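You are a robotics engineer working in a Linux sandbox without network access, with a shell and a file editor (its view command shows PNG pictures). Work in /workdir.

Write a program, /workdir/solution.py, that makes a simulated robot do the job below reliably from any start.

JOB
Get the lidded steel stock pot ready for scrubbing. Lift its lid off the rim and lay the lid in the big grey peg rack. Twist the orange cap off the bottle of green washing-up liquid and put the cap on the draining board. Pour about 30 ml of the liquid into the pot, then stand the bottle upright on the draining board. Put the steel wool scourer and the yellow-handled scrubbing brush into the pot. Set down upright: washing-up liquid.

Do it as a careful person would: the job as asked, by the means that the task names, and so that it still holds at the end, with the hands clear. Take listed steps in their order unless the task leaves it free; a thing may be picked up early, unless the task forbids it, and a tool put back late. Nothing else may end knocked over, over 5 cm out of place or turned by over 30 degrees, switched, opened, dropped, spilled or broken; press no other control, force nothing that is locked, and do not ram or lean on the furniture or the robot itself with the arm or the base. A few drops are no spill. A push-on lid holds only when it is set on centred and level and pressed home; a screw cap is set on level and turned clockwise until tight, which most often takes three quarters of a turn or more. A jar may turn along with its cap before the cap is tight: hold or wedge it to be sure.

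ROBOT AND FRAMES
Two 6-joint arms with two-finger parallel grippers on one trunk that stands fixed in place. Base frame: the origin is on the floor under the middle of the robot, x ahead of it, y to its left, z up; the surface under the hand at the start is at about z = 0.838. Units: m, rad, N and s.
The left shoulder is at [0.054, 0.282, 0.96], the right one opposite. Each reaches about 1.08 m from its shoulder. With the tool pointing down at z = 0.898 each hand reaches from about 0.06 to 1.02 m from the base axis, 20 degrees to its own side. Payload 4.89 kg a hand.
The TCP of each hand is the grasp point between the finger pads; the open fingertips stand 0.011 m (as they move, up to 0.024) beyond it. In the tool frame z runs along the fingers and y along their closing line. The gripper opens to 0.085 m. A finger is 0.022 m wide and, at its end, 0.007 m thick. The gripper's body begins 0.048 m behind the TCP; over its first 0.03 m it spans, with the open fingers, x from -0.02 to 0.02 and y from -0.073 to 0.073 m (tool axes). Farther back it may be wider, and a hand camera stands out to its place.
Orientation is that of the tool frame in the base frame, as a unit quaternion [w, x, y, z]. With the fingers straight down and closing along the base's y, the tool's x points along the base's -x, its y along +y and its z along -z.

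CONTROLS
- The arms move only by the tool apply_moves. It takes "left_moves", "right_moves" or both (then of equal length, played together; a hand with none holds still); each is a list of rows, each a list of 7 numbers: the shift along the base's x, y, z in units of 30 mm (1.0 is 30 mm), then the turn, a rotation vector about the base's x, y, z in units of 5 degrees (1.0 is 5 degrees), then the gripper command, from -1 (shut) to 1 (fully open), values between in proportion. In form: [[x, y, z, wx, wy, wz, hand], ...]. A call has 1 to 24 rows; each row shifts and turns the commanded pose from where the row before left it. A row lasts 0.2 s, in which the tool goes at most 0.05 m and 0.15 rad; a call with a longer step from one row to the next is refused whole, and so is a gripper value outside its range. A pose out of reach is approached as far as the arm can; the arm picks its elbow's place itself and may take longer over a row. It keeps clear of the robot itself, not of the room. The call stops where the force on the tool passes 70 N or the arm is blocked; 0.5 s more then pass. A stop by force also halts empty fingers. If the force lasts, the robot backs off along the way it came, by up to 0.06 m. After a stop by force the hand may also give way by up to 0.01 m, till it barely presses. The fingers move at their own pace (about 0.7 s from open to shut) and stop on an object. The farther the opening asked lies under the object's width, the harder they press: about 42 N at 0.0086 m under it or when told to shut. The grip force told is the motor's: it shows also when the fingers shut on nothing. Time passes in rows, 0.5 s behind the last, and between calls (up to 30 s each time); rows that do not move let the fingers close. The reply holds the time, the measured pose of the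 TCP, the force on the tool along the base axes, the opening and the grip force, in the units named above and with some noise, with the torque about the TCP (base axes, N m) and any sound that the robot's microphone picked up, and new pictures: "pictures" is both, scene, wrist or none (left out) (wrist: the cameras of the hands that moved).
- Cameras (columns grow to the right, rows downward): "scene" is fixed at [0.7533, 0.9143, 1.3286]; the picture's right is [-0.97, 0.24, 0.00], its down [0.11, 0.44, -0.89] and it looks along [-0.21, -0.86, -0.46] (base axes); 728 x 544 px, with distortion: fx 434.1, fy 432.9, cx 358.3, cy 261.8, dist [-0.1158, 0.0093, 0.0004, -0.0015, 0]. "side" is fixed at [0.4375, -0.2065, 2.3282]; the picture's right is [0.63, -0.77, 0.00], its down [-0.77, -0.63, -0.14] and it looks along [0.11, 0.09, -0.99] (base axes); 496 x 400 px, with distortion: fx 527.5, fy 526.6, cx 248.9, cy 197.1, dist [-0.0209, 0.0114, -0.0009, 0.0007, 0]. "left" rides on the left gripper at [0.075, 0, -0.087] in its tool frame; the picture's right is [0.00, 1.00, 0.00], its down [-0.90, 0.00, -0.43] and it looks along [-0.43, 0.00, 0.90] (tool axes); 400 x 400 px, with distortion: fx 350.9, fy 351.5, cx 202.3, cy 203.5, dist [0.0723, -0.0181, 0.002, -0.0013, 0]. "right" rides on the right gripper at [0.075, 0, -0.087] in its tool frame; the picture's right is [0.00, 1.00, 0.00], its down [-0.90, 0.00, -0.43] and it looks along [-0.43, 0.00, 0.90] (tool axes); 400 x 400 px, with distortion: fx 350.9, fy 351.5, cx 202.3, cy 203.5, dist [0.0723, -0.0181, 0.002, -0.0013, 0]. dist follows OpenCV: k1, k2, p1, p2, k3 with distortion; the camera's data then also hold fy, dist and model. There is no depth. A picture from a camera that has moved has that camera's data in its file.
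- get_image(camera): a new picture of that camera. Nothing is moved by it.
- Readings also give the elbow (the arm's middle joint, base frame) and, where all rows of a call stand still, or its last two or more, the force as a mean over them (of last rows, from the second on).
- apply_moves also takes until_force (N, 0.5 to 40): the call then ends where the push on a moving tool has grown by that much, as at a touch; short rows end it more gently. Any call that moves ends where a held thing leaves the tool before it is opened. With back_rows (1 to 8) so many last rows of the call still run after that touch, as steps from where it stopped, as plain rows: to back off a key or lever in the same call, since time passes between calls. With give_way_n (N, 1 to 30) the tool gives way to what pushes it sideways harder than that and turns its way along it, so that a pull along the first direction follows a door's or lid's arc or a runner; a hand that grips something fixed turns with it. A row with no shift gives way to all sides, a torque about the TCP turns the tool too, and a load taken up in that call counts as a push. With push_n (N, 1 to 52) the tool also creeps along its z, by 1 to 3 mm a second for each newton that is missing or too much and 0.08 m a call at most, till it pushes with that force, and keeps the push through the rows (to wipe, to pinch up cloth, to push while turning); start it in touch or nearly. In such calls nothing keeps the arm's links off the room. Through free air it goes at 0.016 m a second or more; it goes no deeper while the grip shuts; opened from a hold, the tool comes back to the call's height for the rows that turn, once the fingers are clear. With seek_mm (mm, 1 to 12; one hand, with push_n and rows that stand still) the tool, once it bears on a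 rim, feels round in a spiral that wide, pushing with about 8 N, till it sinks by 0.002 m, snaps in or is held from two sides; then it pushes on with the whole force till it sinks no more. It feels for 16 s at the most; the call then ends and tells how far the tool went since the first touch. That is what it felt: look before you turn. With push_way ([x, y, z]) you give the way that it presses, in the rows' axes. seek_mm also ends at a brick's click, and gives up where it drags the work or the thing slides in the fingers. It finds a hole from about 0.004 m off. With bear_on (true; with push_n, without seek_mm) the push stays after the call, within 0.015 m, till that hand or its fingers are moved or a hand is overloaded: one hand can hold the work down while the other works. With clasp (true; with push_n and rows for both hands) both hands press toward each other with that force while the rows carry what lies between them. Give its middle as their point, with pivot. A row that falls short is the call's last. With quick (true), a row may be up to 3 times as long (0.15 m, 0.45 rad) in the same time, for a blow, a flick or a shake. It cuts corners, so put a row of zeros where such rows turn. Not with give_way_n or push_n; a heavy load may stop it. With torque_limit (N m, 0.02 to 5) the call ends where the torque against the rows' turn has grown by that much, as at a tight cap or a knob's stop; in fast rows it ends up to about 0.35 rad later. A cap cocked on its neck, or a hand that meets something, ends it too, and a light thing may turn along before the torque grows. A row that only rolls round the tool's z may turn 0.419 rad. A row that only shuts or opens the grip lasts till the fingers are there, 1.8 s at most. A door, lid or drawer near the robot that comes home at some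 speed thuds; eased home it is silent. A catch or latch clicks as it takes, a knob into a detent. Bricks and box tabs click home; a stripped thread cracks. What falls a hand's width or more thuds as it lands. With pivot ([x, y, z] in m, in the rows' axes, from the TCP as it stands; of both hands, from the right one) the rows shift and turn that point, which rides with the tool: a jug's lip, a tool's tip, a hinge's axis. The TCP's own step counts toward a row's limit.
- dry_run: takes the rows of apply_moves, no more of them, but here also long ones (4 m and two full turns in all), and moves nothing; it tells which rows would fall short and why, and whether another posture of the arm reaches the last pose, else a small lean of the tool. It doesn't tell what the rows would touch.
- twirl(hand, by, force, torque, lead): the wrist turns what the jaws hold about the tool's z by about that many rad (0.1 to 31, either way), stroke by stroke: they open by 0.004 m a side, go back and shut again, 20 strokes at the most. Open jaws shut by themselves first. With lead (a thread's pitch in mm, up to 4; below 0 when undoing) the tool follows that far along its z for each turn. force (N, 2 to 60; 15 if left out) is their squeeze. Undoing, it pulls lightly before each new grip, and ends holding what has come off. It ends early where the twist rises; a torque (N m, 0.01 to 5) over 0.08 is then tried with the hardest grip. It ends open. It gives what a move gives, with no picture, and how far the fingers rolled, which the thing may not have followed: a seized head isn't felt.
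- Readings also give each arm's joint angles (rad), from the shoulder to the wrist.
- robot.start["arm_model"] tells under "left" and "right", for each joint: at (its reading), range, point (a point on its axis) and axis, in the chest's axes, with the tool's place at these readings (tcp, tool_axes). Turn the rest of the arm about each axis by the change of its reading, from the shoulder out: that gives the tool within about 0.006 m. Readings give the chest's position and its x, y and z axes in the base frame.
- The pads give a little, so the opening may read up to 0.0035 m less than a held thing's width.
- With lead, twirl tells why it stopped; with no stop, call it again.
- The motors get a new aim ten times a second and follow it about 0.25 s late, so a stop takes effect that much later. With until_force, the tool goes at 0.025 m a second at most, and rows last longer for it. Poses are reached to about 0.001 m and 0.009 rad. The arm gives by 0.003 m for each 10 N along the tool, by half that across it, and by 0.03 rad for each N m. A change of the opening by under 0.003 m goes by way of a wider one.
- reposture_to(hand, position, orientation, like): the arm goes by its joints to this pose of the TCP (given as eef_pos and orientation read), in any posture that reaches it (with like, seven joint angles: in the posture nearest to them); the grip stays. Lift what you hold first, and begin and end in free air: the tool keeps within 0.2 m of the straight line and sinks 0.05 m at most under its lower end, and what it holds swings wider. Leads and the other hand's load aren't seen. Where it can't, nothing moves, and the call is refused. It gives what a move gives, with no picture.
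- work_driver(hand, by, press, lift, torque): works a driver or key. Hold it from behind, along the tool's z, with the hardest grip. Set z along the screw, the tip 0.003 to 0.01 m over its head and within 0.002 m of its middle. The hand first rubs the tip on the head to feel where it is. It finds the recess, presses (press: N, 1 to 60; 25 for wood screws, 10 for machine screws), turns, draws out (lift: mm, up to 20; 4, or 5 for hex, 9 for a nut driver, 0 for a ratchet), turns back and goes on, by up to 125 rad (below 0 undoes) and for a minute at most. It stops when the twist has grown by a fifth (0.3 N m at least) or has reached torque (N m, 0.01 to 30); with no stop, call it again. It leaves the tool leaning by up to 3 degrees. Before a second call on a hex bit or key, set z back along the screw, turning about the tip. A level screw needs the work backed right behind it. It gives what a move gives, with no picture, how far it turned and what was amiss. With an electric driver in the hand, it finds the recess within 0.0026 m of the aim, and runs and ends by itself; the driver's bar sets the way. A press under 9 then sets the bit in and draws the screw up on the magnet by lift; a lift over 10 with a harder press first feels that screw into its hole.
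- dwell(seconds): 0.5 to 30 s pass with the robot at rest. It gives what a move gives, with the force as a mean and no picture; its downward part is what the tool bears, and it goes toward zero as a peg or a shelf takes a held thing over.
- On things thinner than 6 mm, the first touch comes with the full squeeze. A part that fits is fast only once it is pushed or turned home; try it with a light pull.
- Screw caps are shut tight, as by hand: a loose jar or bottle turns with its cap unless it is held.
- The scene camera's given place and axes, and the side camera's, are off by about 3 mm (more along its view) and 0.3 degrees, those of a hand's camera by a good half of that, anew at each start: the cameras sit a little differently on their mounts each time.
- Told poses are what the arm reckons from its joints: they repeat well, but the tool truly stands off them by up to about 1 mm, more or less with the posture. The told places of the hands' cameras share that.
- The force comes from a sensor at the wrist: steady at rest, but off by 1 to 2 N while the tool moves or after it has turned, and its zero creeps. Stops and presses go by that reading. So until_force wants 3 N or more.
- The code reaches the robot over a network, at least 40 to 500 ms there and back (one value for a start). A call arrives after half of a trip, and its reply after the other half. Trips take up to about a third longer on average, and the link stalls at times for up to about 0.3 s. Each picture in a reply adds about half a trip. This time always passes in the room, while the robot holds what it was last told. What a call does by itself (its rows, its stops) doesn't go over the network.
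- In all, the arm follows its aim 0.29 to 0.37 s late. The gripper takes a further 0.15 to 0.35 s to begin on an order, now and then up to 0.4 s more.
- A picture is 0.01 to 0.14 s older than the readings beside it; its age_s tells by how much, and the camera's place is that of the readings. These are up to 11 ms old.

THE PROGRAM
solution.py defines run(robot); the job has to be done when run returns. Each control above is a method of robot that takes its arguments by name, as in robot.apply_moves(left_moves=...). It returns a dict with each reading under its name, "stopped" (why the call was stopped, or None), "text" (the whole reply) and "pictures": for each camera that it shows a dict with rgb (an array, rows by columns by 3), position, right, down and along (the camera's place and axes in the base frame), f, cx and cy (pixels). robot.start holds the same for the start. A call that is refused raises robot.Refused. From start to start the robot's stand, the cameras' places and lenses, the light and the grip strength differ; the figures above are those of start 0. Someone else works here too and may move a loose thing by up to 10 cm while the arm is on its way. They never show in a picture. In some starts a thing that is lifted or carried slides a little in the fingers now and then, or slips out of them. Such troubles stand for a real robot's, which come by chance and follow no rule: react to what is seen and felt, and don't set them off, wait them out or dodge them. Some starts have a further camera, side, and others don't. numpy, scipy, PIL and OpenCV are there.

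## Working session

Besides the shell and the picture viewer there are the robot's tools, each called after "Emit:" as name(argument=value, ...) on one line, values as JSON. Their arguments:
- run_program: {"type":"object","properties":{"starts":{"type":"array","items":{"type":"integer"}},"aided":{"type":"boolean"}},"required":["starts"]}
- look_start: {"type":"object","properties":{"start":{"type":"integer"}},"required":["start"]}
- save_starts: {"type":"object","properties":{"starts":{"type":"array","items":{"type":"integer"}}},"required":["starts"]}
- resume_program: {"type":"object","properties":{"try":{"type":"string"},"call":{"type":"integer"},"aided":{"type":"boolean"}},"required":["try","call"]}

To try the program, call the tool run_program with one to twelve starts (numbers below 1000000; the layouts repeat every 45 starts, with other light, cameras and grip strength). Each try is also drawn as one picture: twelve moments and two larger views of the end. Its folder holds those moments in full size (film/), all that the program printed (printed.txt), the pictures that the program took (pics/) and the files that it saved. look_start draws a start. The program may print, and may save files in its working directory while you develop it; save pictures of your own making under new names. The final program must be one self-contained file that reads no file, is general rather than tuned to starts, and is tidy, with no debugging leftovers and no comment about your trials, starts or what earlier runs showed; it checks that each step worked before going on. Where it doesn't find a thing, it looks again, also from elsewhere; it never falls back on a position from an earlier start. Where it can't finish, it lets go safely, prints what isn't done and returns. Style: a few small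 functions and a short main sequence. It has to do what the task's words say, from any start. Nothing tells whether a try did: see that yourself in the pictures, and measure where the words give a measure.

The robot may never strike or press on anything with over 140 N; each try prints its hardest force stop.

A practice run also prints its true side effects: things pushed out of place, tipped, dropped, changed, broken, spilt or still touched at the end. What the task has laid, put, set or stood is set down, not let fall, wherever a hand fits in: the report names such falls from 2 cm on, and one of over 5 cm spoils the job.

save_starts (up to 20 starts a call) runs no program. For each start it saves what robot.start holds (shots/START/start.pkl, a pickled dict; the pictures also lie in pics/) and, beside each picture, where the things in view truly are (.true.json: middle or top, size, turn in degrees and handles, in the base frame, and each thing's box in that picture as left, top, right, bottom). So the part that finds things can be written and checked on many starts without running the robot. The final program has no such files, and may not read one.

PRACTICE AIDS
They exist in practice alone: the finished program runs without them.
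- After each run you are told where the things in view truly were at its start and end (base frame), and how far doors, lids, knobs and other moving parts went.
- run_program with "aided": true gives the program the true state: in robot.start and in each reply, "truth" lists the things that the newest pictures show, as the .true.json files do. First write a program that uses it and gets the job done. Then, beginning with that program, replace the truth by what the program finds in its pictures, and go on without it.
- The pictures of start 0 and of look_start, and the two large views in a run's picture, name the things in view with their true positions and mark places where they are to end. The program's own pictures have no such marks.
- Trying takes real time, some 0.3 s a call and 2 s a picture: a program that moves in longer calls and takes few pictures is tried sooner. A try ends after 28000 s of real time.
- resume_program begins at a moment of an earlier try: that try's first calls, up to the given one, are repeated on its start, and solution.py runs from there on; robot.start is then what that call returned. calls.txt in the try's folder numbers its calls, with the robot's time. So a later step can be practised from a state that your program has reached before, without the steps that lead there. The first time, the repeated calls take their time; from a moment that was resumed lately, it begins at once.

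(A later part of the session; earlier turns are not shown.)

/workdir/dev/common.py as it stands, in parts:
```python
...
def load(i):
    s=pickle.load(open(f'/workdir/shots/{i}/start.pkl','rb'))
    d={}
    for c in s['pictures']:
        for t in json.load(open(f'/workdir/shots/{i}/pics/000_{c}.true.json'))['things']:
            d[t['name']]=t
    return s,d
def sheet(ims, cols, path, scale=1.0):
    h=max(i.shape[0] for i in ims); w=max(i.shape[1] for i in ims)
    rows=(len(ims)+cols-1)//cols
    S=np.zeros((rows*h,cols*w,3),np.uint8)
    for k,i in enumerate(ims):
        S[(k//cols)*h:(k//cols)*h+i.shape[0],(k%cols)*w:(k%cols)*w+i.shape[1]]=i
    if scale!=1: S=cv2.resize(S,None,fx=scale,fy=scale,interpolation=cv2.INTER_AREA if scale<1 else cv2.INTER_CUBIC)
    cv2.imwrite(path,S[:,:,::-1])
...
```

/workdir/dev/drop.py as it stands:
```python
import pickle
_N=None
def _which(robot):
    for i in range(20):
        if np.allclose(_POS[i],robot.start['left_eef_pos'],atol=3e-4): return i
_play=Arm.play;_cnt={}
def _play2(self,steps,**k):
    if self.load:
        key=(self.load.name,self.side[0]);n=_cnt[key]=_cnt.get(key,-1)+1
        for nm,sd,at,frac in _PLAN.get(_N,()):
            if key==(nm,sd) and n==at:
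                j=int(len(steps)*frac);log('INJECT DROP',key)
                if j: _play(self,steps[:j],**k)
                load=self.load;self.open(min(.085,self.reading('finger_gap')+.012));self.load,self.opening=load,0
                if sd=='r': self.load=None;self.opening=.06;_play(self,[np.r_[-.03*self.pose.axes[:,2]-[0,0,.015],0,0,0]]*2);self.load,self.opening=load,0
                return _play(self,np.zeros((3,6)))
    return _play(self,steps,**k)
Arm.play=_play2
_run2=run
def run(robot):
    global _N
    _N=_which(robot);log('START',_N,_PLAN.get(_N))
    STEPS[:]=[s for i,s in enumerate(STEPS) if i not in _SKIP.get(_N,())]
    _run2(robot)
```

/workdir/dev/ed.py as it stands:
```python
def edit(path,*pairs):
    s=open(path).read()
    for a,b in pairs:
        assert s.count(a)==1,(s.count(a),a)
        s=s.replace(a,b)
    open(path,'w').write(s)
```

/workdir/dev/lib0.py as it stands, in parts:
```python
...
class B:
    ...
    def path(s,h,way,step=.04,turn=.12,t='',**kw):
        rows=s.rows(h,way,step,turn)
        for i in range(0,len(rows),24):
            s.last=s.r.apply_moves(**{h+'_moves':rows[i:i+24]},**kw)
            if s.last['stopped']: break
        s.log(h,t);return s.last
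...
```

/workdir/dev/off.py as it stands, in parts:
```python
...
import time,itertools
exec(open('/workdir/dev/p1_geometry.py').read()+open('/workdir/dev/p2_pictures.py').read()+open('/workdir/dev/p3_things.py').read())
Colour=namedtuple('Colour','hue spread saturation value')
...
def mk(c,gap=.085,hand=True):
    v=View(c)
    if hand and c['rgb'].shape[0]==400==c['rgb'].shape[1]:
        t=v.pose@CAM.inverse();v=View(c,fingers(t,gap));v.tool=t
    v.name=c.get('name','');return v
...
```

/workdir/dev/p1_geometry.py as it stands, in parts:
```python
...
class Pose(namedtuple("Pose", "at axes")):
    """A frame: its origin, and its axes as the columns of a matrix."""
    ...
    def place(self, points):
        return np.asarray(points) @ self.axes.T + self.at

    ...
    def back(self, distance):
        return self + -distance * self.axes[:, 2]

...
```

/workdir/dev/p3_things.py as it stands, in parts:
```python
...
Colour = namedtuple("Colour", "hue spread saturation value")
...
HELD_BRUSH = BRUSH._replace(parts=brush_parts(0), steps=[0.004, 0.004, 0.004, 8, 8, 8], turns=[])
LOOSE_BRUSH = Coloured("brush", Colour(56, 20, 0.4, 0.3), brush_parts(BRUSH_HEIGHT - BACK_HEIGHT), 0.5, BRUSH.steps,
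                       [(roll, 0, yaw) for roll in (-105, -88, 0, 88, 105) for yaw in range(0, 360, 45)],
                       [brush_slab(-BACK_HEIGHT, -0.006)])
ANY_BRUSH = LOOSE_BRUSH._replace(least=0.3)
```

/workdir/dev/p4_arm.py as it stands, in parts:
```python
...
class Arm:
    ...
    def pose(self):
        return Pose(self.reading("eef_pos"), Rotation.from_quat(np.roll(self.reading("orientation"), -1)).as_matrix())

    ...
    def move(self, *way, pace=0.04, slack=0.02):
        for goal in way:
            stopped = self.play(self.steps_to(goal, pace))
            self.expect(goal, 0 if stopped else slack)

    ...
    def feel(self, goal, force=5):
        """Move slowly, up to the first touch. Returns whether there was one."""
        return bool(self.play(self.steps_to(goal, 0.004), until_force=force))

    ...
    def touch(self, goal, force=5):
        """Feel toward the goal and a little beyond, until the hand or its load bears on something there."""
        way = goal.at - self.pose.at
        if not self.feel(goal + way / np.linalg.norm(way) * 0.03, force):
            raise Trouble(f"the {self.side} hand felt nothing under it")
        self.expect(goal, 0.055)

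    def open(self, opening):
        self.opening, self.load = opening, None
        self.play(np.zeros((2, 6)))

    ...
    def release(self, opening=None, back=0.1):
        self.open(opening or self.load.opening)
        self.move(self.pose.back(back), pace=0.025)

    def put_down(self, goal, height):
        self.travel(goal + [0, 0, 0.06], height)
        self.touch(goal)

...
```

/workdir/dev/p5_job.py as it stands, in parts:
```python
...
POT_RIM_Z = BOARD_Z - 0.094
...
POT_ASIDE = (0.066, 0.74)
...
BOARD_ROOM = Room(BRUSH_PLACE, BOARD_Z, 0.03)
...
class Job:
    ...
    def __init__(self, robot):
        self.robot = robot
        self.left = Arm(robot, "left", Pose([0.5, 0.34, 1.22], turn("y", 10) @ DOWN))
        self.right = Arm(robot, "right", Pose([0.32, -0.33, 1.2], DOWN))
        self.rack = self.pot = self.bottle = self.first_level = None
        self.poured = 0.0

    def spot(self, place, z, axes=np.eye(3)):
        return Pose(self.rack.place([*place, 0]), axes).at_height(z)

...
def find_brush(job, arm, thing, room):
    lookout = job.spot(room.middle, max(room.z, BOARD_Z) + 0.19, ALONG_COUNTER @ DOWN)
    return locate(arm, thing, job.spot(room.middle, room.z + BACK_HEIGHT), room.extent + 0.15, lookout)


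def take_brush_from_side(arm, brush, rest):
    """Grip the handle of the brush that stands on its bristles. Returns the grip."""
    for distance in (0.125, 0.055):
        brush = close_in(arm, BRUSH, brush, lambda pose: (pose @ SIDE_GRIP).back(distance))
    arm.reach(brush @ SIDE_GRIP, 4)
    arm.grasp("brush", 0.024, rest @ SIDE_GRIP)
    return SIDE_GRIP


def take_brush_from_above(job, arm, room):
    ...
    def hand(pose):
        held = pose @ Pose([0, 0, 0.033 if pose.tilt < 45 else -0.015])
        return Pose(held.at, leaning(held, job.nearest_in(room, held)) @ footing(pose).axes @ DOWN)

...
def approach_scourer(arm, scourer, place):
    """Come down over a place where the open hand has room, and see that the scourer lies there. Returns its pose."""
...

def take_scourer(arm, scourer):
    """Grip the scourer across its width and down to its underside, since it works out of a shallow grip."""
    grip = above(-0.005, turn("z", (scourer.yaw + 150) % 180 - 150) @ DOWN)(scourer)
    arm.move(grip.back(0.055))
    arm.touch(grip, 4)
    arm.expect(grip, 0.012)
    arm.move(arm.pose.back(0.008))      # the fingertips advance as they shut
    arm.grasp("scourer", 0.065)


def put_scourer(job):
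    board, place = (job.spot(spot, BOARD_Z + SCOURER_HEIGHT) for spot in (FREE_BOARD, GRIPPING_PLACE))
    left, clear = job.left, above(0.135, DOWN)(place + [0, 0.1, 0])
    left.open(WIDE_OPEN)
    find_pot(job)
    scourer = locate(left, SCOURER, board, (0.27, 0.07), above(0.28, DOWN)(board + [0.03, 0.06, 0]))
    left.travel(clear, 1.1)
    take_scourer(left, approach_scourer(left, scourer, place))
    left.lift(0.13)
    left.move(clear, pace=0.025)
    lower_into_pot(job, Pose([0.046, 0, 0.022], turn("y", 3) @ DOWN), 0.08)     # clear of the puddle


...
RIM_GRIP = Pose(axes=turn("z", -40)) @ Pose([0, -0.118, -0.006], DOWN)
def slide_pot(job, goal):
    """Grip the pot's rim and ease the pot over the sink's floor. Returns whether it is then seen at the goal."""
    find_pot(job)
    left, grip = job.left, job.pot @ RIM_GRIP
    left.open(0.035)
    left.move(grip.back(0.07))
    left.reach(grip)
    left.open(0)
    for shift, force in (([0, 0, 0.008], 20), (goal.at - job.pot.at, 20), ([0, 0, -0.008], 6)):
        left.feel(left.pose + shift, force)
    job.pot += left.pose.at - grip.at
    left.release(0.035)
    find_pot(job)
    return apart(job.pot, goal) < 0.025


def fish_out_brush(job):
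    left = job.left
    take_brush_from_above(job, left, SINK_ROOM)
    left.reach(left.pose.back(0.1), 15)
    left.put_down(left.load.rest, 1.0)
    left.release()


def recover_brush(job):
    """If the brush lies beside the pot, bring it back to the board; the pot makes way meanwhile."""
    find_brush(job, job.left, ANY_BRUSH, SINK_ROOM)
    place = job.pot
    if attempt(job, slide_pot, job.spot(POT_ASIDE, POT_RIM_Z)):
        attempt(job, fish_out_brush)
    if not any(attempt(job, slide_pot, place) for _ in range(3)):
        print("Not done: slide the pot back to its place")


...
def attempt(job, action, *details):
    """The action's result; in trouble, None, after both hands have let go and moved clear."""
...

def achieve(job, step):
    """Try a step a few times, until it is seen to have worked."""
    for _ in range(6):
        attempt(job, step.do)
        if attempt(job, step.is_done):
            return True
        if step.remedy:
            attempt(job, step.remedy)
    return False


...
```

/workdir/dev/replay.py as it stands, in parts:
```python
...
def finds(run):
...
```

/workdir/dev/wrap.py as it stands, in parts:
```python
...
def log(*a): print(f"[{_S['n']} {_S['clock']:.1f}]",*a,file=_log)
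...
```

View /tmp/sheet.png

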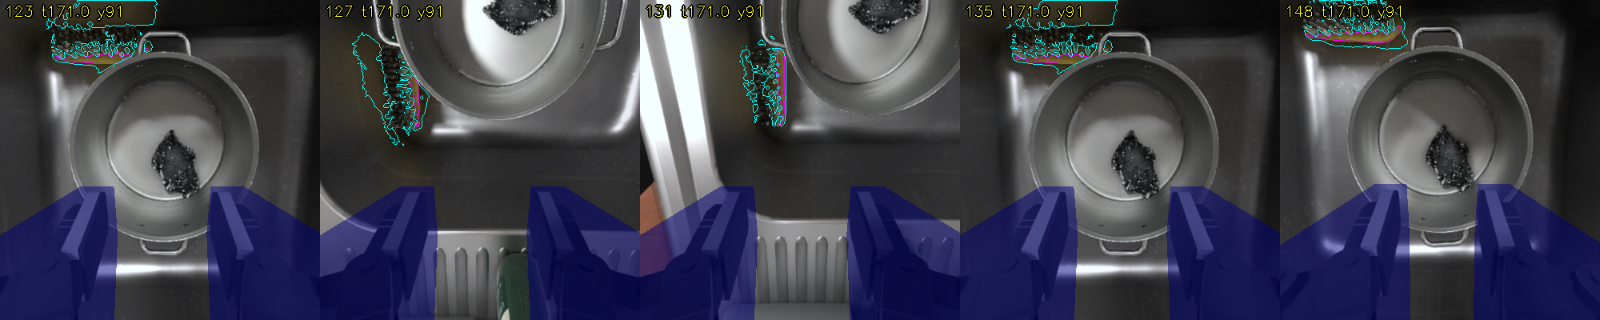

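```bash
cd /workdir/dev; grep -B9 -A3 -m1 'TROUBLE the left hand fell short' ../runs/025_start8/log.txt | cut -c1-150; echo; grep -B7 -A3 -m1 'TROUBLE the right hand fell short' ../runs/025_start4/log.txt | cut -c1-150; cat > t28.py <<'E'
from replay import *
ims=[]
for f in [f for f in finds('025_start8') if f['n'] in (432,434)]:
        v=mk(pic(f['file']),f['gap']);ims.append((np.clip(v.rgb,0,1)*255).astype(np.uint8));print(v.tool)
cv2.imwrite('/tmp/sheet.png',np.hstack(ims)[...,::-1])
E
python t28.py
```

```text
[63 103.5] mv l [0.7943, 0.1642, 0.9925] F [0.3, -0.3, 0.2] gap 0.0853  
[64 104.9] mv l [0.7951, 0.0633, 0.9917] F [0.2, 0.0, -0.3] gap 0.0853  
[65 104.9] FIND scourer ok 0.82 [0.8051 0.0617 0.857 ] yaw -2.4 tilt 0.0 cpu 1.3
[66 107.5] mv l [0.7956, 0.0635, 0.9271] F [0.2, 0.0, 0.3] gap 0.0853  
[67 107.5] FIND scourer ok 0.83 [0.8    0.0576 0.857 ] yaw -2.3 tilt 0.0 cpu 1.0
[68 109.5] mv l [0.7946, 0.0641, 0.9069] F [0.5, -0.3, 0.4] gap 0.0853  
[69 109.5] FIND scourer ok 0.83 [0.799  0.0578 0.857 ] yaw 1.7 tilt 0.0 cpu 1.1
[70 111.6] mv l [0.7994, 0.0573, 0.9071] F [-0.2, -0.1, 0.0] gap 0.0853  
[71 113.0] mv l [0.7991, 0.0578, 0.9011] F [0.2, -0.3, -0.6] gap 0.0853 STOP stopped in row 4 (left hand): the force on the tool changed by as much as
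[71 113.0] TROUBLE the left hand fell short: stopped in row 4 (left hand): the force on the tool changed by as much as was asked; the commanded pose n
[72 114.5] dwell l [0.799, 0.0578, 0.9014] F [-0.2, -0.1, 0.1] gap 0.0853  
[73 115.4] mv r [0.3196, -0.3295, 1.1997] F [6.9, -5.3, 1.0] gap 0.0452  
[74 117.0] dwell l [0.7991, 0.0578, 0.9014] F [-0.1, 0.2, 0.0] gap 0.0853  

[39 63.3] mv r [0.7063, -0.3109, 1.0369] F [0.9, 0.0, -1.9] gap 0.0211  
[40 64.7]   TRUE scrubbing brush [0.707, -0.316, 0.991] -89.0 16
[40 64.7] mv r [0.7064, -0.3109, 1.0365] F [0.4, 0.0, -1.7] gap 0.0333  
[41 65.8]   TRUE scrubbing brush [0.648, -0.313, 0.979] -88.0 18
[41 65.8] mv r [0.6545, -0.3087, 1.0371] F [0.8, 0.3, -1.7] gap 0.0605  
[42 67.9]   TRUE scrubbing brush [0.666, -0.314, 0.994] -88.0 15
[42 67.9] mv r [0.6548, -0.3086, 1.0366] F [0.5, 0.1, -0.6] gap 0.0189  
[42 67.9] TROUBLE the right hand fell short: out of reach
[43 69.5] dwell l [0.4992, 0.3404, 1.2194] F [-0.2, -0.3, -0.4] gap 0.0851  
[44 71.3]   TRUE scrubbing brush [0.665, -0.314, 1.158] -88.0 15
[44 71.3] mv r [0.654, -0.309, 1.2009] F [0.1, 0.3, -1.9] gap 0.0189  
Pose(at=array([0.5057, 0.2472, 0.6291]), axes=array([[-0.7905,  0.5091, -0.3409],
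       [ 0.5757,  0.8076, -0.1284],
       [ 0.2098, -0.2976, -0.9315]]))
Pose(at=array([0.5313, 0.2839, 0.6317]), axes=array([[-0.8296,  0.5148, -0.2166],
       [ 0.5273,  0.8498,  0.0008],
       [ 0.1846, -0.1135, -0.9763]]))
```

View /tmp/sheet.png

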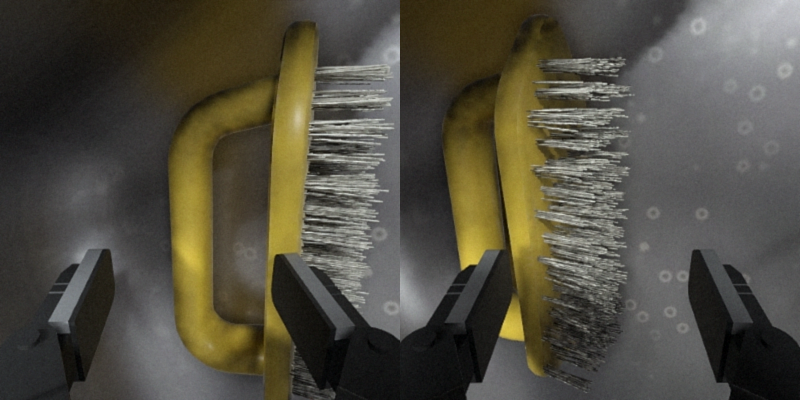

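```bash
cd /workdir/dev; cat > t34.py <<'E'
import re,glob,numpy as np
rows=[]
for f in sorted(glob.glob('/workdir/runs/0[12]*/log.txt')):
    if int(f.split('/')[-2][:3])<17: continue
    L=open(f).read().split('\n');rack=None;sc=None;last=None;armed=0
    for l in L:
        if m:=re.search(r'TRUE washing-up liquid \[(.*)\]',l):
            if rack is None: rack=round(eval(m[1])[1],2)
        if m:=re.search(r'TRUE steel wool scourer \[(.*)\] (\S+)',l): sc=eval(m[1])
        if m:=re.search(r'FIND scourer ok \S+ \[(.*)\] yaw (\S+)',l): armed=3;est=np.array(m[1].split(),float);yaw=m[2];pl=last
        elif m:=re.search(r'mv l \[(.*?)\]',l):
            last=eval(m[1]);armed-=1
            if armed==1 and 'STOP' in l and 'gap 0.08' in l and rack is not None: rows.append((round((last[1]-rack)*1e3,1),f.split('/')[-2],'z',last[2],'place',round((pl[1]-rack)*1e3,1),'true',round((sc[1]-rack)*1e3),'yaw',yaw))
for r in sorted(rows): print(*r)
E
python t34.py
```

```text
-2.2 025_start8 z 0.9011 place 4.1 true 0 yaw 1.7
-0.8 025_start5 z 0.8508 place 6.3 true 0 yaw 9.6
-0.7 025_start8 z 0.8491 place 4.1 true 0 yaw 1.7
-0.5 021_start4 z 0.8503 place 4.2 true 0 yaw 2.7
-0.4 024_start3 z 0.8507 place 7.2 true 0 yaw 2.1
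-0.4 025_start4 z 0.8504 place 3.4 true 0 yaw 11.6
0.1 020_start4 z 0.8502 place 4.4 true 0 yaw 6.3
0.4 021_start9 z 0.8504 place 4.9 true 0 yaw 2.6
1.0 024_start8 z 0.8494 place 2.9 true 0 yaw 11.1
1.8 025_start3 z 0.8508 place 7.2 true 0 yaw 8.2
2.6 024_start9 z 0.8506 place 5.1 true 0 yaw 3.8
2.8 019_start0 z 0.851 place 8.5 true 7 yaw 11.7
4.5 024_start6 z 0.8506 place 7.3 true 7 yaw 14.0
5.1 020_start9 z 0.8507 place 0.1 true 3 yaw 46.6
5.7 019_start4 z 0.8502 place 4.5 true 1 yaw 7.7
6.1 024_start5 z 0.8509 place 6.6 true 6 yaw 7.6
6.3 025_start14 z 0.8507 place 8.6 true 7 yaw 6.2
6.8 019_start2 z 0.8501 place 4.6 true 4 yaw 22.9
7.2 020_start12 z 0.8512 place 4.2 true 5 yaw 28.2
7.6 024_start14 z 0.8503 place 8.5 true 9 yaw 1.9
8.9 020_start3 z 0.8506 place 7.0 true 7 yaw -16.0
9.0 020_start5 z 0.8511 place 5.8 true 17 yaw -61.5
9.1 021_start14 z 0.8502 place 9.1 true 8 yaw 2.4
9.3 019_start3 z 0.8509 place 6.7 true 7 yaw 5.0
10.2 019_start1 z 0.8523 place 7.6 true 14 yaw -26.9
10.4 025_start12 z 0.8513 place 10.2 true 8 yaw 9.2
12.6 019_start6 z 0.8501 place 8.1 true 12 yaw 21.7
185.8 019_start12 z 0.588 place 184.5 true 191 yaw -16.0
186.0 019_start7 z 0.5871 place 179.1 true 194 yaw -94.2
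186.1 019_start7 z 0.5779 place 179.6 true 190 yaw -103.3
187.0 019_start12 z 0.588 place 184.9 true 191 yaw -4.7
190.0 019_start12 z 0.589 place 185.0 true 191 yaw 1.6
191.0 019_start12 z 0.5882 place 185.0 true 191 yaw -0.3
191.4 024_start9 z 0.5933 place 190.4 true 207 yaw 132.2
191.6 019_start12 z 0.5879 place 185.6 true 191 yaw -0.7
192.5 024_start6 z 0.5588 place 193.0 true 191 yaw -134.9
206.3 019_start5 z 0.6304 place 180.8 true 225 yaw -73.3
```

```bash
cd /workdir/dev; cat > /tmp/e.py <<'E'
import sys;sys.path.insert(0,'/workdir/dev')
from ed import edit
edit('/workdir/dev/p3_things.py',
("Colour(56, 20, 0.4, 0.3), brush_parts","Colour(56, 20, 0.4, 0.42), brush_parts"),
("LOOSE_BRUSH._replace(least=0.3)","LOOSE_BRUSH._replace(colour=Colour(56, 20, 0.4, 0.3), least=0.3)"))
edit('/workdir/dev/p5_job.py',
("self.rack = self.pot = self.bottle","self.rack = self.pot = self.pot_place = self.bottle"),
("0.033 if pose.tilt < 45 else -0.015","0.033 if pose.tilt < 45 else -0.012"),
("""    for distance in (0.125, 0.055):
        width =""","""    for distance in (0.125, 0.07):
        width ="""),
("def take_scourer(arm, scourer):","def take_scourer(arm, scourer, place):"),
("""    arm.move(grip.back(0.055))
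    arm.touch(grip, 4)""","""    grip += [0, max(0, place.at[1] - 0.002 - grip.at[1]), 0]       # the knuckles must clear the rack
    arm.move(grip.back(0.055))
    arm.touch(grip, 4)"""),
("take_scourer(left, approach_scourer(left, scourer, place))","take_scourer(left, approach_scourer(left, scourer, place), place)"),
("""    left, grip = job.left, job.pot @ RIM_GRIP
""","""    left, grip = job.left, Pose(job.pot.place(RIM_GRIP.at), RIM_GRIP.axes)
"""),
("""    for shift, force in (([0, 0, 0.008], 20), (goal.at - job.pot.at, 20), ([0, 0, -0.008], 6)):
        left.feel(left.pose + shift, force)
""","""    for shift in ([0, 0, 0.018], [*(goal.at - job.pot.at)[:2], 0], [0, 0, -0.016]):
        left.feel(left.pose + shift, 25)
"""),
("""    left.put_down(left.load.rest, 1.0)
    left.release()
""","""    left.put_down(left.load.rest, 1.0)
    left.release()
    return find_brush(job, left, ANY_BRUSH, BOARD_ROOM)
"""),
("""    place = job.pot
    if attempt(job, slide_pot, job.spot(POT_ASIDE, POT_RIM_Z)):
        attempt(job, fish_out_brush)
    if not any(attempt(job, slide_pot, place) for _ in range(3)):
""","""    job.pot_place = job.pot_place or job.pot
    if persist(job, slide_pot, job.spot(POT_ASIDE, POT_RIM_Z)):
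        persist(job, fish_out_brush)
    if not persist(job, slide_pot, job.pot_place):
"""),
("""def achieve(job, step):""","""def persist(job, action, *details):
    return any(attempt(job, action, *details) for _ in range(3))


def achieve(job, step):"""))
E
python /tmp/e.py
cat > plan.py <<'E'
_PLAN={3:[('brush','l',2,.35)],4:[('brush','l',2,.5)],6:[('brush','l',2,.3)],
9:[('brush','l',2,.6)],12:[('brush','l',2,.45)],14:[('brush','l',2,.38)],8:[('brush','l',2,.42)]}
_SKIP={k:(2,3) for k in _PLAN}
E
cat > few.py <<'E'
def achieve(job, step):
    log('=====',step.do.__name__,'real',round(time.time()-_S['t0']))
    for i in range(3):
        attempt(job, step.do)
        if attempt(job, step.is_done):
            return True
        if step.remedy and i==0:
            attempt(job, step.remedy)
    return False
E
./mk.sh wrap.py pos.py plan.py drop.py few.py
```

```text
993 ../solution.py
```

Emit:
run_program(starts=[3,4,8,12,14], aided=true)

```text
start 3: the program ran to its end; ended at 647 s after 265 calls; force stops 0; side effects: none; picture: runs/026_start3/film.png
truly, at the start (base frame, m): stock pot lid middle [0.596, 0.313, 0.768], turned -90.0 degrees; grey peg rack top [0.634, -0.316, 0.852], turned -90.0 degrees; washing-up liquid middle [0.63, 0.01, 0.96], turned -90.0 degrees; stock pot middle [0.604, 0.317, 0.65], turned 0.0 degrees; draining board top [0.64, -0.25, 0.84], turned -90.0 degrees; steel wool scourer middle [0.8, 0.01, 0.854], turned 0.0 degrees; scrubbing brush middle [0.76, -0.417, 0.967], turned -90.0 degrees; lid middle [0.63, 0.01, 1.071], turned -90.0 degrees
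truly, at the end (base frame, m): stock pot lid middle [0.606, -0.211, 0.955], turned -90.0 degrees; grey peg rack top [0.634, -0.316, 0.852], turned -90.0 degrees; washing-up liquid middle [0.63, 0.01, 0.96], turned -90.0 degrees; stock pot middle [0.59, 0.301, 0.649], turned 6.0 degrees; draining board top [0.64, -0.25, 0.84], turned -90.0 degrees; steel wool scourer middle [0.637, 0.341, 0.576], turned 37.0 degrees; stock pot top [0.594, 0.304, 0.559], turned 6.0 degrees; scrubbing brush middle [0.612, 0.146, 0.574], turned 4.0 degrees; lid middle [0.63, 0.01, 1.071], turned -90.0 degrees; swing spout middle [0.927, 0.408, 1.15], turned to 0.0 degrees (shut 0.0, open 125.0); soap button middle [0.966, 0.406, 1.203], slid to -0.0 (shut 0.0, open 0.012); spout tap lever middle [0.978, 0.509, 1.037], turned to 0.0 degrees (shut 0.0, open 100.0); cold tap lever middle [0.967, 0.517, 0.91], turned to 100.0 degrees (shut 0.0, open 100.0)
truly, parts that move: swing spout turns from 0 (shut) to 125 (open) degrees: 0 at the start, 0 to 0 on the way, 0 at the end; dishwasher drain key slides from 0 (shut) to 2 (open) mm: -0 at the start, -0 to -0 on the way, -0 at the end; dishwasher cycle key slides from 0 (shut) to 2 (open) mm: -0 at the start, -0 to -0 on the way, -0 at the end; soap button slides from 0 (shut) to 12 (open) mm: -0 at the start, -0 to -0 on the way, -0 at the end; spout tap lever turns from 0 (shut) to 100 (open) degrees: 0 at the start, 0 to 0 on the way, 0 at the end; cold tap lever turns from 0 (shut) to 100 (open) degrees: 100 at the start, 100 to 100 on the way, 100 at the end; dishwasher power key slides from 0 (shut) to 2 (open) mm: -0 at the start, -0 to -0 on the way, -0 at the end; sink lamp switch turns from -5 (shut) to 5 (open) degrees: 5 at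 the start, 5 to 5 on the way, 5 at the end
Trouble: the brush is not in the fingers
Trouble: the left hand fell short: stopped in row 14 (left hand): the force on the tool changed by as much as was asked; the commanded pose now lies on the row's line, as far along as the tool got
Trouble: the left hand fell short: stopped in row 14 (left hand): the force on the tool changed by as much as was asked; the commanded pose now lies on the row's line, as far along as the tool got
Trouble: the left hand fell short: stopped in row 14 (left hand): the force on the tool changed by as much as was asked; the commanded pose now lies on the row's line, as far along as the tool got
Trouble: the brush is not where it was
Trouble: the brush is not where it was
Not done: put the brush into the pot

start 4: the program ran to its end; ended at 429 s after 210 calls; force stops 0; side effects: none; picture: runs/026_start4/film.png
truly, at the start (base frame, m): stock pot lid middle [0.596, 0.413, 0.768], turned -90.0 degrees; grey peg rack top [0.634, -0.216, 0.852], turned -90.0 degrees; washing-up liquid middle [0.63, 0.11, 0.96], turned -90.0 degrees; stock pot middle [0.604, 0.417, 0.65], turned 0.0 degrees; draining board top [0.64, -0.15, 0.84], turned -90.0 degrees; steel wool scourer middle [0.8, 0.11, 0.854], turned 0.0 degrees; scrubbing brush middle [0.76, -0.317, 0.967], turned -90.0 degrees; lid middle [0.63, 0.11, 1.071], turned -90.0 degrees
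truly, at the end (base frame, m): stock pot lid middle [0.614, -0.112, 0.955], turned -90.0 degrees; grey peg rack top [0.634, -0.216, 0.852], turned -90.0 degrees; washing-up liquid middle [0.63, 0.11, 0.96], turned -90.0 degrees; stock pot middle [0.59, 0.401, 0.649], turned 7.0 degrees; draining board top [0.64, -0.15, 0.84], turned -90.0 degrees; steel wool scourer middle [0.635, 0.437, 0.576], turned 47.0 degrees; stock pot top [0.594, 0.404, 0.559], turned 7.0 degrees; scrubbing brush middle [0.552, 0.36, 0.583], turned 140.0 degrees; lid middle [0.63, 0.11, 1.071], turned -90.0 degrees; swing spout middle [0.927, 0.508, 1.15], turned to 0.0 degrees (shut 0.0, open 125.0); soap button middle [0.966, 0.506, 1.203], slid to -0.0 (shut 0.0, open 0.012); cold tap lever middle [0.967, 0.617, 0.91], turned to 100.0 degrees (shut 0.0, open 100.0); spout tap lever middle [0.978, 0.609, 1.037], turned to 0.0 degrees (shut 0.0, open 100.0); worn yellow sponge middle [0.982, 0.226, 0.862]
truly, parts that move: swing spout turns from 0 (shut) to 125 (open) degrees: 0 at the start, 0 to 0 on the way, 0 at the end; soap button slides from 0 (shut) to 12 (open) mm: -0 at the start, -0 to -0 on the way, -0 at the end; spout tap lever turns from 0 (shut) to 100 (open) degrees: 0 at the start, 0 to 0 on the way, 0 at the end; cold tap lever turns from 0 (shut) to 100 (open) degrees: 100 at the start, 100 to 100 on the way, 100 at the end; sink lamp switch turns from -5 (shut) to 5 (open) degrees: 5 at the start, 5 to 5 on the way, 5 at the end; soap dispenser lid turns from 0 (shut) to 80 (open) degrees: -0 at the start, -0 to -0 on the way, -0 at the end
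Trouble: the brush is not in the fingers
The pot is ready for scrubbing.

start 8: the program ran to its end; ended at 415 s after 209 calls; force stops 0; side effects: none; picture: runs/026_start8/film.png
truly, at the start (base frame, m): stock pot lid middle [0.596, 0.363, 0.768], turned -90.0 degrees; grey peg rack top [0.634, -0.266, 0.852], turned -90.0 degrees; washing-up liquid middle [0.63, 0.06, 0.96], turned -90.0 degrees; stock pot middle [0.604, 0.367, 0.65], turned 0.0 degrees; draining board top [0.64, -0.2, 0.84], turned -90.0 degrees; steel wool scourer middle [0.8, 0.06, 0.854], turned 0.0 degrees; scrubbing brush middle [0.76, -0.367, 0.967], turned -90.0 degrees; lid middle [0.63, 0.06, 1.071], turned -90.0 degrees; grey peg rack middle [0.634, -0.266, 0.891], turned -90.0 degrees
truly, at the end (base frame, m): stock pot lid middle [0.604, -0.165, 0.955], turned -90.0 degrees; grey peg rack top [0.634, -0.266, 0.852], turned -90.0 degrees; washing-up liquid middle [0.63, 0.06, 0.96], turned -90.0 degrees; stock pot middle [0.592, 0.35, 0.649], turned 6.0 degrees; draining board top [0.64, -0.2, 0.84], turned -90.0 degrees; steel wool scourer middle [0.64, 0.389, 0.576], turned 43.0 degrees; stock pot top [0.596, 0.353, 0.559], turned 6.0 degrees; scrubbing brush middle [0.546, 0.317, 0.581], turned 130.0 degrees; lid middle [0.63, 0.06, 1.071], turned -90.0 degrees; swing spout middle [0.927, 0.458, 1.15], turned to 0.0 degrees (shut 0.0, open 125.0); soap button middle [0.966, 0.456, 1.203], slid to -0.0 (shut 0.0, open 0.012); spout tap lever middle [0.978, 0.559, 1.037], turned to 0.0 degrees (shut 0.0, open 100.0); cold tap lever middle [0.967, 0.567, 0.91], turned to 100.0 degrees (shut 0.0, open 100.0)
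truly, parts that move: swing spout turns from 0 (shut) to 125 (open) degrees: 0 at the start, 0 to 0 on the way, 0 at the end; soap button slides from 0 (shut) to 12 (open) mm: -0 at the start, -0 to -0 on the way, -0 at the end; spout tap lever turns from 0 (shut) to 100 (open) degrees: 0 at the start, 0 to 0 on the way, 0 at the end; cold tap lever turns from 0 (shut) to 100 (open) degrees: 100 at the start, 100 to 100 on the way, 100 at the end; sink lamp switch turns from -5 (shut) to 5 (open) degrees: 5 at the start, 5 to 5 on the way, 5 at the end; soap dispenser lid turns from 0 (shut) to 80 (open) degrees: -0 at the start, -0 to -0 on the way, -0 at the end
Trouble: the brush is not in the fingers
The pot is ready for scrubbing.

start 12: the program ran to its end; ended at 487 s after 238 calls; force stops 0; side effects: none; picture: runs/026_start12/film.png
truly, at the start (base frame, m): stock pot lid middle [0.596, 0.313, 0.768], turned -90.0 degrees; grey peg rack top [0.634, -0.316, 0.852], turned -90.0 degrees; washing-up liquid middle [0.63, 0.01, 0.96], turned -90.0 degrees; stock pot middle [0.604, 0.317, 0.65], turned 0.0 degrees; draining board top [0.64, -0.25, 0.84], turned -90.0 degrees; steel wool scourer middle [0.8, 0.01, 0.854], turned 0.0 degrees; scrubbing brush middle [0.76, -0.417, 0.967], turned -90.0 degrees; lid middle [0.63, 0.01, 1.071], turned -90.0 degrees
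truly, at the end (base frame, m): stock pot lid middle [0.611, -0.205, 0.955], turned -90.0 degrees; washing-up liquid middle [0.63, 0.01, 0.96], turned -90.0 degrees; stock pot middle [0.589, 0.301, 0.649], turned 6.0 degrees; draining board top [0.64, -0.25, 0.84], turned -90.0 degrees; steel wool scourer middle [0.637, 0.338, 0.576], turned 37.0 degrees; stock pot top [0.593, 0.303, 0.559], turned 6.0 degrees; scrubbing brush middle [0.544, 0.271, 0.583], turned 123.0 degrees; lid middle [0.63, 0.01, 1.071], turned -90.0 degrees; swing spout middle [0.927, 0.408, 1.15], turned to 0.0 degrees (shut 0.0, open 125.0); soap button middle [0.966, 0.406, 1.203], slid to -0.0 (shut 0.0, open 0.012); spout tap lever middle [0.978, 0.509, 1.037], turned to 0.0 degrees (shut 0.0, open 100.0)
truly, parts that move: swing spout turns from 0 (shut) to 125 (open) degrees: 0 at the start, 0 to 0 on the way, 0 at the end; soap button slides from 0 (shut) to 12 (open) mm: -0 at the start, -0 to -0 on the way, -0 at the end; spout tap lever turns from 0 (shut) to 100 (open) degrees: 0 at the start, 0 to 0 on the way, 0 at the end; cold tap lever turns from 0 (shut) to 100 (open) degrees: 100 at the start, 100 to 100 on the way, 100 at the end; sink lamp switch turns from -5 (shut) to 5 (open) degrees: 5 at the start, 5 to 5 on the way, 5 at the end; soap dispenser lid turns from 0 (shut) to 80 (open) degrees: -0 at the start, -0 to -0 on the way, -0 at the end; hot tap lever turns from 0 (shut) to 100 (open) degrees: 0 at the start, 0 to 0 on the way, 0 at the end
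Trouble: the left hand fell short: stopped in row 10 (left hand): the force on the tool changed by as much as was asked; the commanded pose now lies on the row's line, as far along as the tool got
Trouble: the brush is not in the fingers
The pot is ready for scrubbing.

start 14: the program ran to its end; ended at 471 s after 216 calls; force stops 0; side effects: none; picture: runs/026_start14/film.png
truly, at the start (base frame, m): stock pot lid middle [0.596, 0.363, 0.768], turned -90.0 degrees; grey peg rack top [0.634, -0.266, 0.852], turned -90.0 degrees; washing-up liquid middle [0.63, 0.06, 0.96], turned -90.0 degrees; stock pot middle [0.604, 0.367, 0.65], turned 0.0 degrees; draining board top [0.64, -0.2, 0.84], turned -90.0 degrees; steel wool scourer middle [0.8, 0.06, 0.854], turned 0.0 degrees; scrubbing brush middle [0.76, -0.367, 0.967], turned -90.0 degrees; lid middle [0.63, 0.06, 1.071], turned -90.0 degrees
truly, at the end (base frame, m): stock pot lid middle [0.605, -0.163, 0.955], turned -90.0 degrees; grey peg rack top [0.634, -0.266, 0.852], turned -90.0 degrees; washing-up liquid middle [0.63, 0.06, 0.96], turned -90.0 degrees; stock pot middle [0.588, 0.35, 0.649], turned 6.0 degrees; draining board top [0.64, -0.2, 0.84], turned -90.0 degrees; steel wool scourer middle [0.637, 0.387, 0.576], turned 32.0 degrees; stock pot top [0.592, 0.353, 0.558], turned 6.0 degrees; scrubbing brush middle [0.556, 0.333, 0.598], turned 120.0 degrees; lid middle [0.63, 0.06, 1.071], turned -90.0 degrees; swing spout middle [0.927, 0.458, 1.15], turned to 0.0 degrees (shut 0.0, open 125.0); soap button middle [0.966, 0.456, 1.203], slid to -0.0 (shut 0.0, open 0.012)
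truly, parts that move: swing spout turns from 0 (shut) to 125 (open) degrees: 0 at the start, 0 to 0 on the way, 0 at the end; soap button slides from 0 (shut) to 12 (open) mm: -0 at the start, -0 to -0 on the way, -0 at the end; spout tap lever turns from 0 (shut) to 100 (open) degrees: 0 at the start, 0 to 0 on the way, 0 at the end; cold tap lever turns from 0 (shut) to 100 (open) degrees: 100 at the start, 100 to 100 on the way, 100 at the end; sink lamp switch turns from -5 (shut) to 5 (open) degrees: 5 at the start, 5 to 5 on the way, 5 at the end; soap dispenser lid turns from 0 (shut) to 80 (open) degrees: -0 at the start, -0 to -0 on the way, -0 at the end; hot tap lever turns from 0 (shut) to 100 (open) degrees: 0 at the start, 0 to 0 on the way, 0 at the end
Trouble: the brush is not in the fingers
The pot is ready for scrubbing.
```

```bash
cd /workdir/dev; ./lh 026_start3 fish_out 16; echo; grep -B12 -m1 'TROUBLE the left hand fell short' ../runs/026_start12/log.txt | cut -c1-130; echo; grep 'gap 0.00[5-9]' ../runs/026_start4/log.txt | cut -c1-110; echo; ./lh 026_start4 fish_out 32
```

```text
[151 342.7] --- fish_out_brush
[152 348.1] mv l [0.6913, 0.4275, 1.1294] F [0.9, -1.2, -1.3] gap 0.0348  
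[153 351.6] mv l [0.5853, 0.2362, 1.1295] F [-0.4, 0.6, 0.7] gap 0.0348  
[154 353.4] mv l [0.586, 0.2363, 1.0296] F [-0.5, 0.4, 1.1] gap 0.0348  
[155 353.4] FIND brush ok 0.87 [0.6025 0.1397 0.579 ] yaw -1.8 tilt 105.0
[156 358.9] mv l [0.5859, 0.2363, 1.0298] F [-0.6, 0.9, 1.0] gap 0.066  
[157 362.4] mv l [0.5991, 0.1739, 0.6987] F [0.4, -1.0, -0.6] gap 0.066  
[158 362.4] FIND brush ok 0.91 [0.6013 0.14   0.579 ] yaw -0.9 tilt 105.0
[159 367.2] mv l [0.5992, 0.1741, 0.6987] F [0.0, -0.7, -0.8] gap 0.066  
[160 368.8] mv l [0.5992, 0.1543, 0.6472] F [0.5, -0.4, -1.0] gap 0.066  
[161 368.8] FIND brush ok 0.86 [0.6016 0.1406 0.579 ] yaw -0.2 tilt 105.0
[162 376.3] mv l [0.6009, 0.1374, 0.604] F [-0.2, 1.1, 0.7] gap 0.066 STOP  14 : TOUCH
[162 376.3] TROUBLE the left hand fell short:  14 : TOUCH
[163 378.3] dwell l [0.6009, 0.1374, 0.6041] F [0.2, 0.6, 0.9] gap 0.066  
[164 379.6] mv r [0.3207, -0.33, 1.2001] F [1.1, -0.6, -2.1] gap 0.0452  
[165 381.5] dwell l [0.6009, 0.1374, 0.6041] F [0.3, 0.5, 0.9] gap 0.066  

[61 104.3] FIND scourer ok 0.80 [0.801  0.0138 0.857 ] yaw 0.2 tilt 0.0 cpu 1.2
[62 107.1] mv l [0.7999, 0.1211, 1.1007] F [-0.3, 0.0, -0.2] gap 0.0851  
[63 108.7] mv l [0.801, 0.121, 0.992] F [0.1, 0.2, 0.1] gap 0.0851  
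[64 110.0] mv l [0.8002, 0.0209, 0.9918] F [-0.4, 0.7, -0.5] gap 0.0851  
[65 110.0] FIND scourer ok 0.77 [0.8029 0.0135 0.857 ] yaw 2.0 tilt 0.0 cpu 0.9
[66 112.2] mv l [0.8004, 0.0209, 0.9274] F [-0.1, 0.3, -0.4] gap 0.0851  
[67 112.2] FIND scourer ok 0.74 [0.8045 0.0159 0.857 ] yaw 3.9 tilt 0.0 cpu 1.3
[68 114.5] mv l [0.8005, 0.021, 0.9062] F [0.1, 0.4, 0.2] gap 0.0851  
[69 114.5] FIND scourer ok 0.72 [0.8047 0.0157 0.857 ] yaw 4.6 tilt 0.0 cpu 1.3
[70 116.9] mv l [0.8045, 0.0188, 0.9074] F [-0.1, 0.6, -0.3] gap 0.0851  
[71 119.6]   TRUE steel wool scourer [0.859, -0.021, 0.854] 7.0 0
[71 119.6] mv l [0.8044, 0.0187, 0.8754] F [-0.5, -0.1, 1.0] gap 0.0851 STOP stopped in row 10 (left hand): the force on the tool 
[71 119.6] TROUBLE the left hand fell short: stopped in row 10 (left hand): the force on the tool changed by as much as was asked;

[130 242.6] mv l [0.5257, 0.325, 0.7352] F [1.6, 1.7, 1.7] gap 0.0077  
[131 244.4] mv l [0.5237, 0.3251, 0.7487] F [2.0, 3.0, -8.0] gap 0.0072  
[132 249.9] mv l [0.5882, 0.3937, 0.7502] F [-2.5, -1.2, -4.5] gap 0.0067  
[133 253.4] mv l [0.6259, 0.4346, 0.7501] F [-1.2, -2.7, -2.5] gap 0.0067  
[134 255.2] mv l [0.6268, 0.4341, 0.7432] F [-5.6, -2.7, 16.0] gap 0.0072  
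[172 342.7] mv l [0.6186, 0.4356, 0.7431] F [0.9, -0.4, -0.1] gap 0.0061  
[173 344.4] mv l [0.6182, 0.4359, 0.7599] F [1.6, 1.3, -11.5] gap 0.0056  
[174 350.0] mv l [0.5581, 0.3638, 0.7604] F [2.4, 2.3, -9.7] gap 0.0056  
[175 353.5] mv l [0.5233, 0.322, 0.7611] F [1.5, 2.4, -8.8] gap 0.0056  
[176 355.3] mv l [0.5222, 0.3208, 0.7478] F [-2.3, -1.5, -1.1] gap 0.0061  

[140 265.4] --- fish_out_brush
[141 270.0] mv l [0.7027, 0.5237, 1.1304] F [-0.1, 0.1, -0.3] gap 0.0355  
[142 273.1] mv l [0.5946, 0.334, 1.1295] F [-2.0, 0.5, -1.0] gap 0.0355  
[143 274.5] mv l [0.5954, 0.3343, 1.0309] F [-1.7, 0.6, -0.3] gap 0.0355  
[144 274.5] FIND brush ok 0.79 [0.5121 0.2832 0.579 ] yaw 150.8 tilt 105.0
[145 279.3] mv l [0.5954, 0.3343, 1.0308] F [-1.3, 0.4, -0.1] gap 0.0664  
[146 281.9] mv l [0.5501, 0.3078, 0.7022] F [-0.2, -0.5, 0.5] gap 0.0664  
[147 281.9] FIND brush ok 0.79 [0.5111 0.2825 0.579 ] yaw 150.9 tilt 105.0
[148 285.7] mv l [0.5501, 0.3078, 0.7024] F [-0.1, -0.2, -0.3] gap 0.0664  
[149 286.9] mv l [0.5357, 0.3017, 0.6485] F [-0.1, -0.4, -0.3] gap 0.0664  
[150 286.9] FIND brush ok 0.80 [0.5135 0.283  0.579 ] yaw 150.2 tilt 105.0
[151 294.8] mv l [0.5193, 0.2927, 0.5819] F [-0.1, -0.1, 1.0] gap 0.0664  
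[152 296.9]   TRUE brush [0.501, 0.275, 0.583] 152.0 77
[152 296.9] mv l [0.5196, 0.2929, 0.5832] F [-0.3, -0.1, 3.6] gap 0.036  
[153 302.5]   TRUE brush [0.525, 0.286, 0.672] 152.0 77
[153 302.5] mv l [0.5435, 0.3045, 0.6728] F [-0.4, -0.5, -1.7] gap 0.036  
[154 303.4]   TRUE brush [0.525, 0.287, 0.676] 152.0 77
[154 303.4] mv l [0.5441, 0.3048, 0.6768] F [0.3, 1.0, -1.4] gap 0.036  
[155 306.0]   TRUE brush [0.525, 0.287, 0.997] 152.0 77
[155 306.0] mv l [0.5437, 0.3055, 1.0] F [-0.1, 1.1, -0.8] gap 0.036  
[156 308.3]   TRUE brush [0.41, 0.147, 0.993] 92.0 77
[156 308.3] mv l [0.4369, 0.1391, 0.9994] F [-0.8, 0.6, -2.0] gap 0.036  
[157 309.5]   TRUE brush [0.41, 0.147, 0.928] 92.0 77
[157 309.5] mv l [0.437, 0.139, 0.9344] F [-1.6, 0.8, -2.0] gap 0.036  
[158 313.2]   TRUE brush [0.41, 0.147, 0.875] 92.0 77
[158 313.2] mv l [0.4368, 0.1392, 0.8812] F [-0.2, 0.5, 1.5] gap 0.036 STOP  16 : TOUCH
[159 314.8]   TRUE brush [0.406, 0.147, 0.867] 91.0 101
[159 314.8] mv l [0.4368, 0.1391, 0.8811] F [0.2, -0.2, 0.1] gap 0.0659  
[160 316.3]   TRUE brush [0.404, 0.147, 0.866] 92.0 104
[160 316.3] mv l [0.4607, 0.1233, 0.9765] F [-0.2, 0.4, -0.1] gap 0.0659  
[161 317.9] mv l [0.4605, 0.123, 1.1304] F [-0.7, 0.3, -0.5] gap 0.0659  
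[162 319.2] mv l [0.4259, 0.1389, 1.1295] F [-0.1, 0.2, -0.7] gap 0.0659  
```

View /workdir/runs/026_start4/film.png

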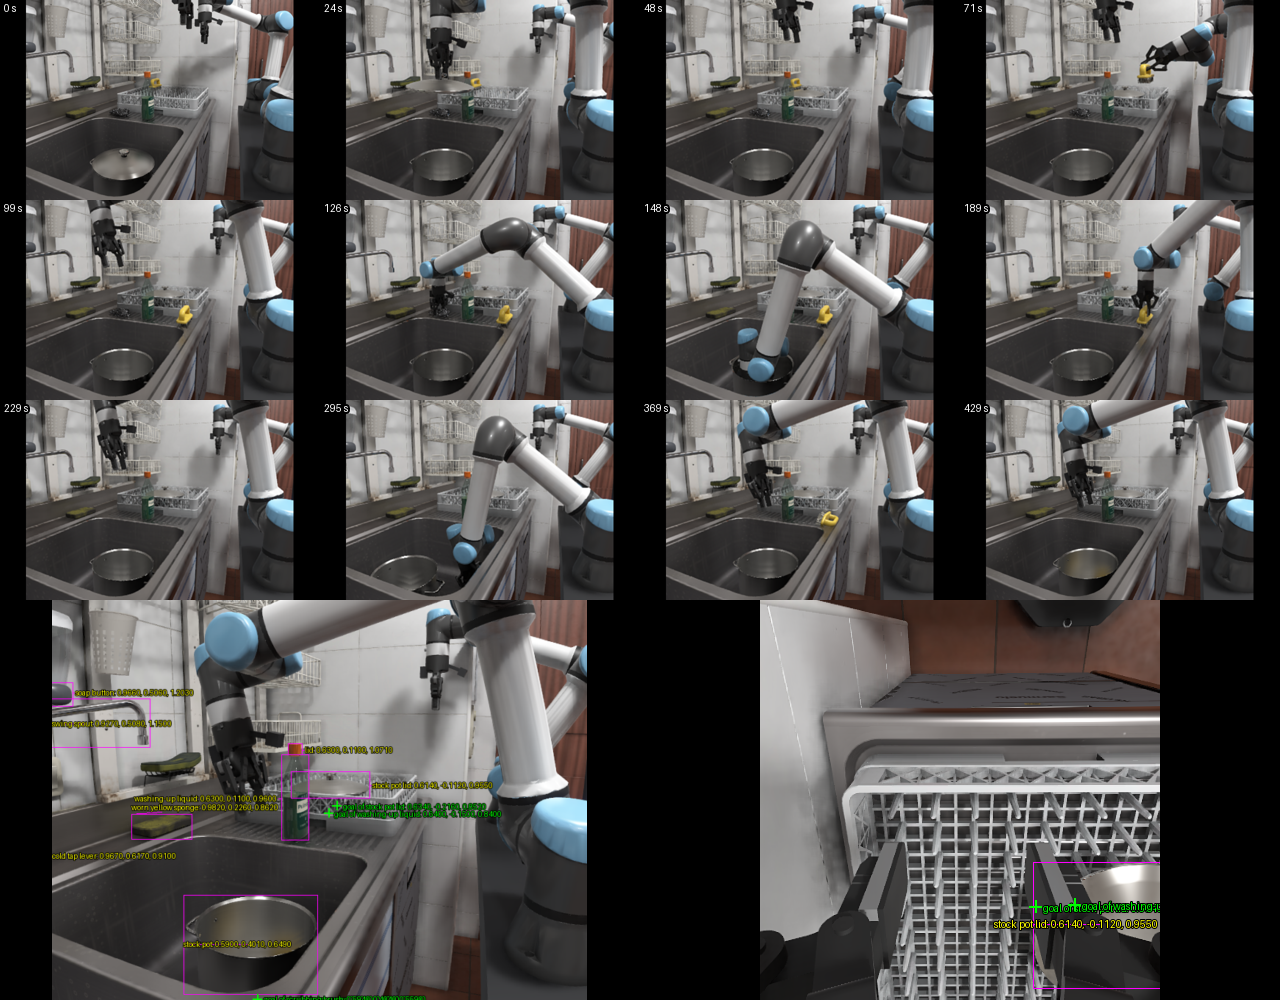

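```bash
cd /workdir/runs; for d in *_start*; do if ! grep -q INJECT $d/log.txt 2>/dev/null; then t=$(grep -h 'not in the fingers\|slid' $d/printed.txt 2>/dev/null | sort | uniq -c | tr -s ' ' | tr '\n' ';'); [ -n "$t" ] && echo "$d $t | $(tail -1 $d/printed.txt | cut -c1-60)"; fi; done; ls -d *_start* | cut -c1-3 | uniq -c | tr '\n' ' '
```

```text
011_start1  1 Trouble: the brush is not in the fingers; | Not done: put the brush into the pot
012_start10  1 Trouble: the bottle is not in the fingers; | The pot is ready for scrubbing.
012_start2  1 Trouble: the brush is not in the fingers; | Not done: put the brush into the pot
014_start12  2 Trouble: the bottle has slid in the fingers; | The pot is ready for scrubbing.
015_start113  1 Trouble: the brush is not in the fingers; | The pot is ready for scrubbing.
015_start117  1 Trouble: the bottle has slid in the fingers; | The pot is ready for scrubbing.
016_start204  1 Trouble: the bottle has slid in the fingers; | The pot is ready for scrubbing.
016_start210  1 Trouble: the scourer is not in the fingers; | Not done: put the scourer into the pot; put the brush into t
019_start4  1 Trouble: the s is not in the fingers; | The pot is ready for scrubbing.
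019_start7  1 Trouble: the scourer is not in the fingers; | Not done: put the scourer into the pot
021_start3  5 Trouble: the brush is not in the fingers; | Not done: bring the brush within reach; put the scourer into
021_start5  6 Trouble: the brush is not in the fingers; | Not done: bring the brush within reach; put the scourer into
021_start6  6 Trouble: the brush is not in the fingers; | Not done: bring the brush within reach; put the scourer into
022_start303  1 Trouble: the brush is not in the fingers; | Not done: put the brush into the pot
022_start305  1 Trouble: the bottle has slid in the fingers; | The pot is ready for scrubbing.
023_start303  1 Trouble: the brush is not in the fingers; | The pot is ready for scrubbing.
      1 002       1 003       1 004       1 005       1 006       1 007       1 008       6 009       6 010       3 011      10 012       9 013      10 014      12 015      12 016       3 017       1 018      10 019       6 020       6 021      12 022       1 023       8 024       6 025       5 026 
```

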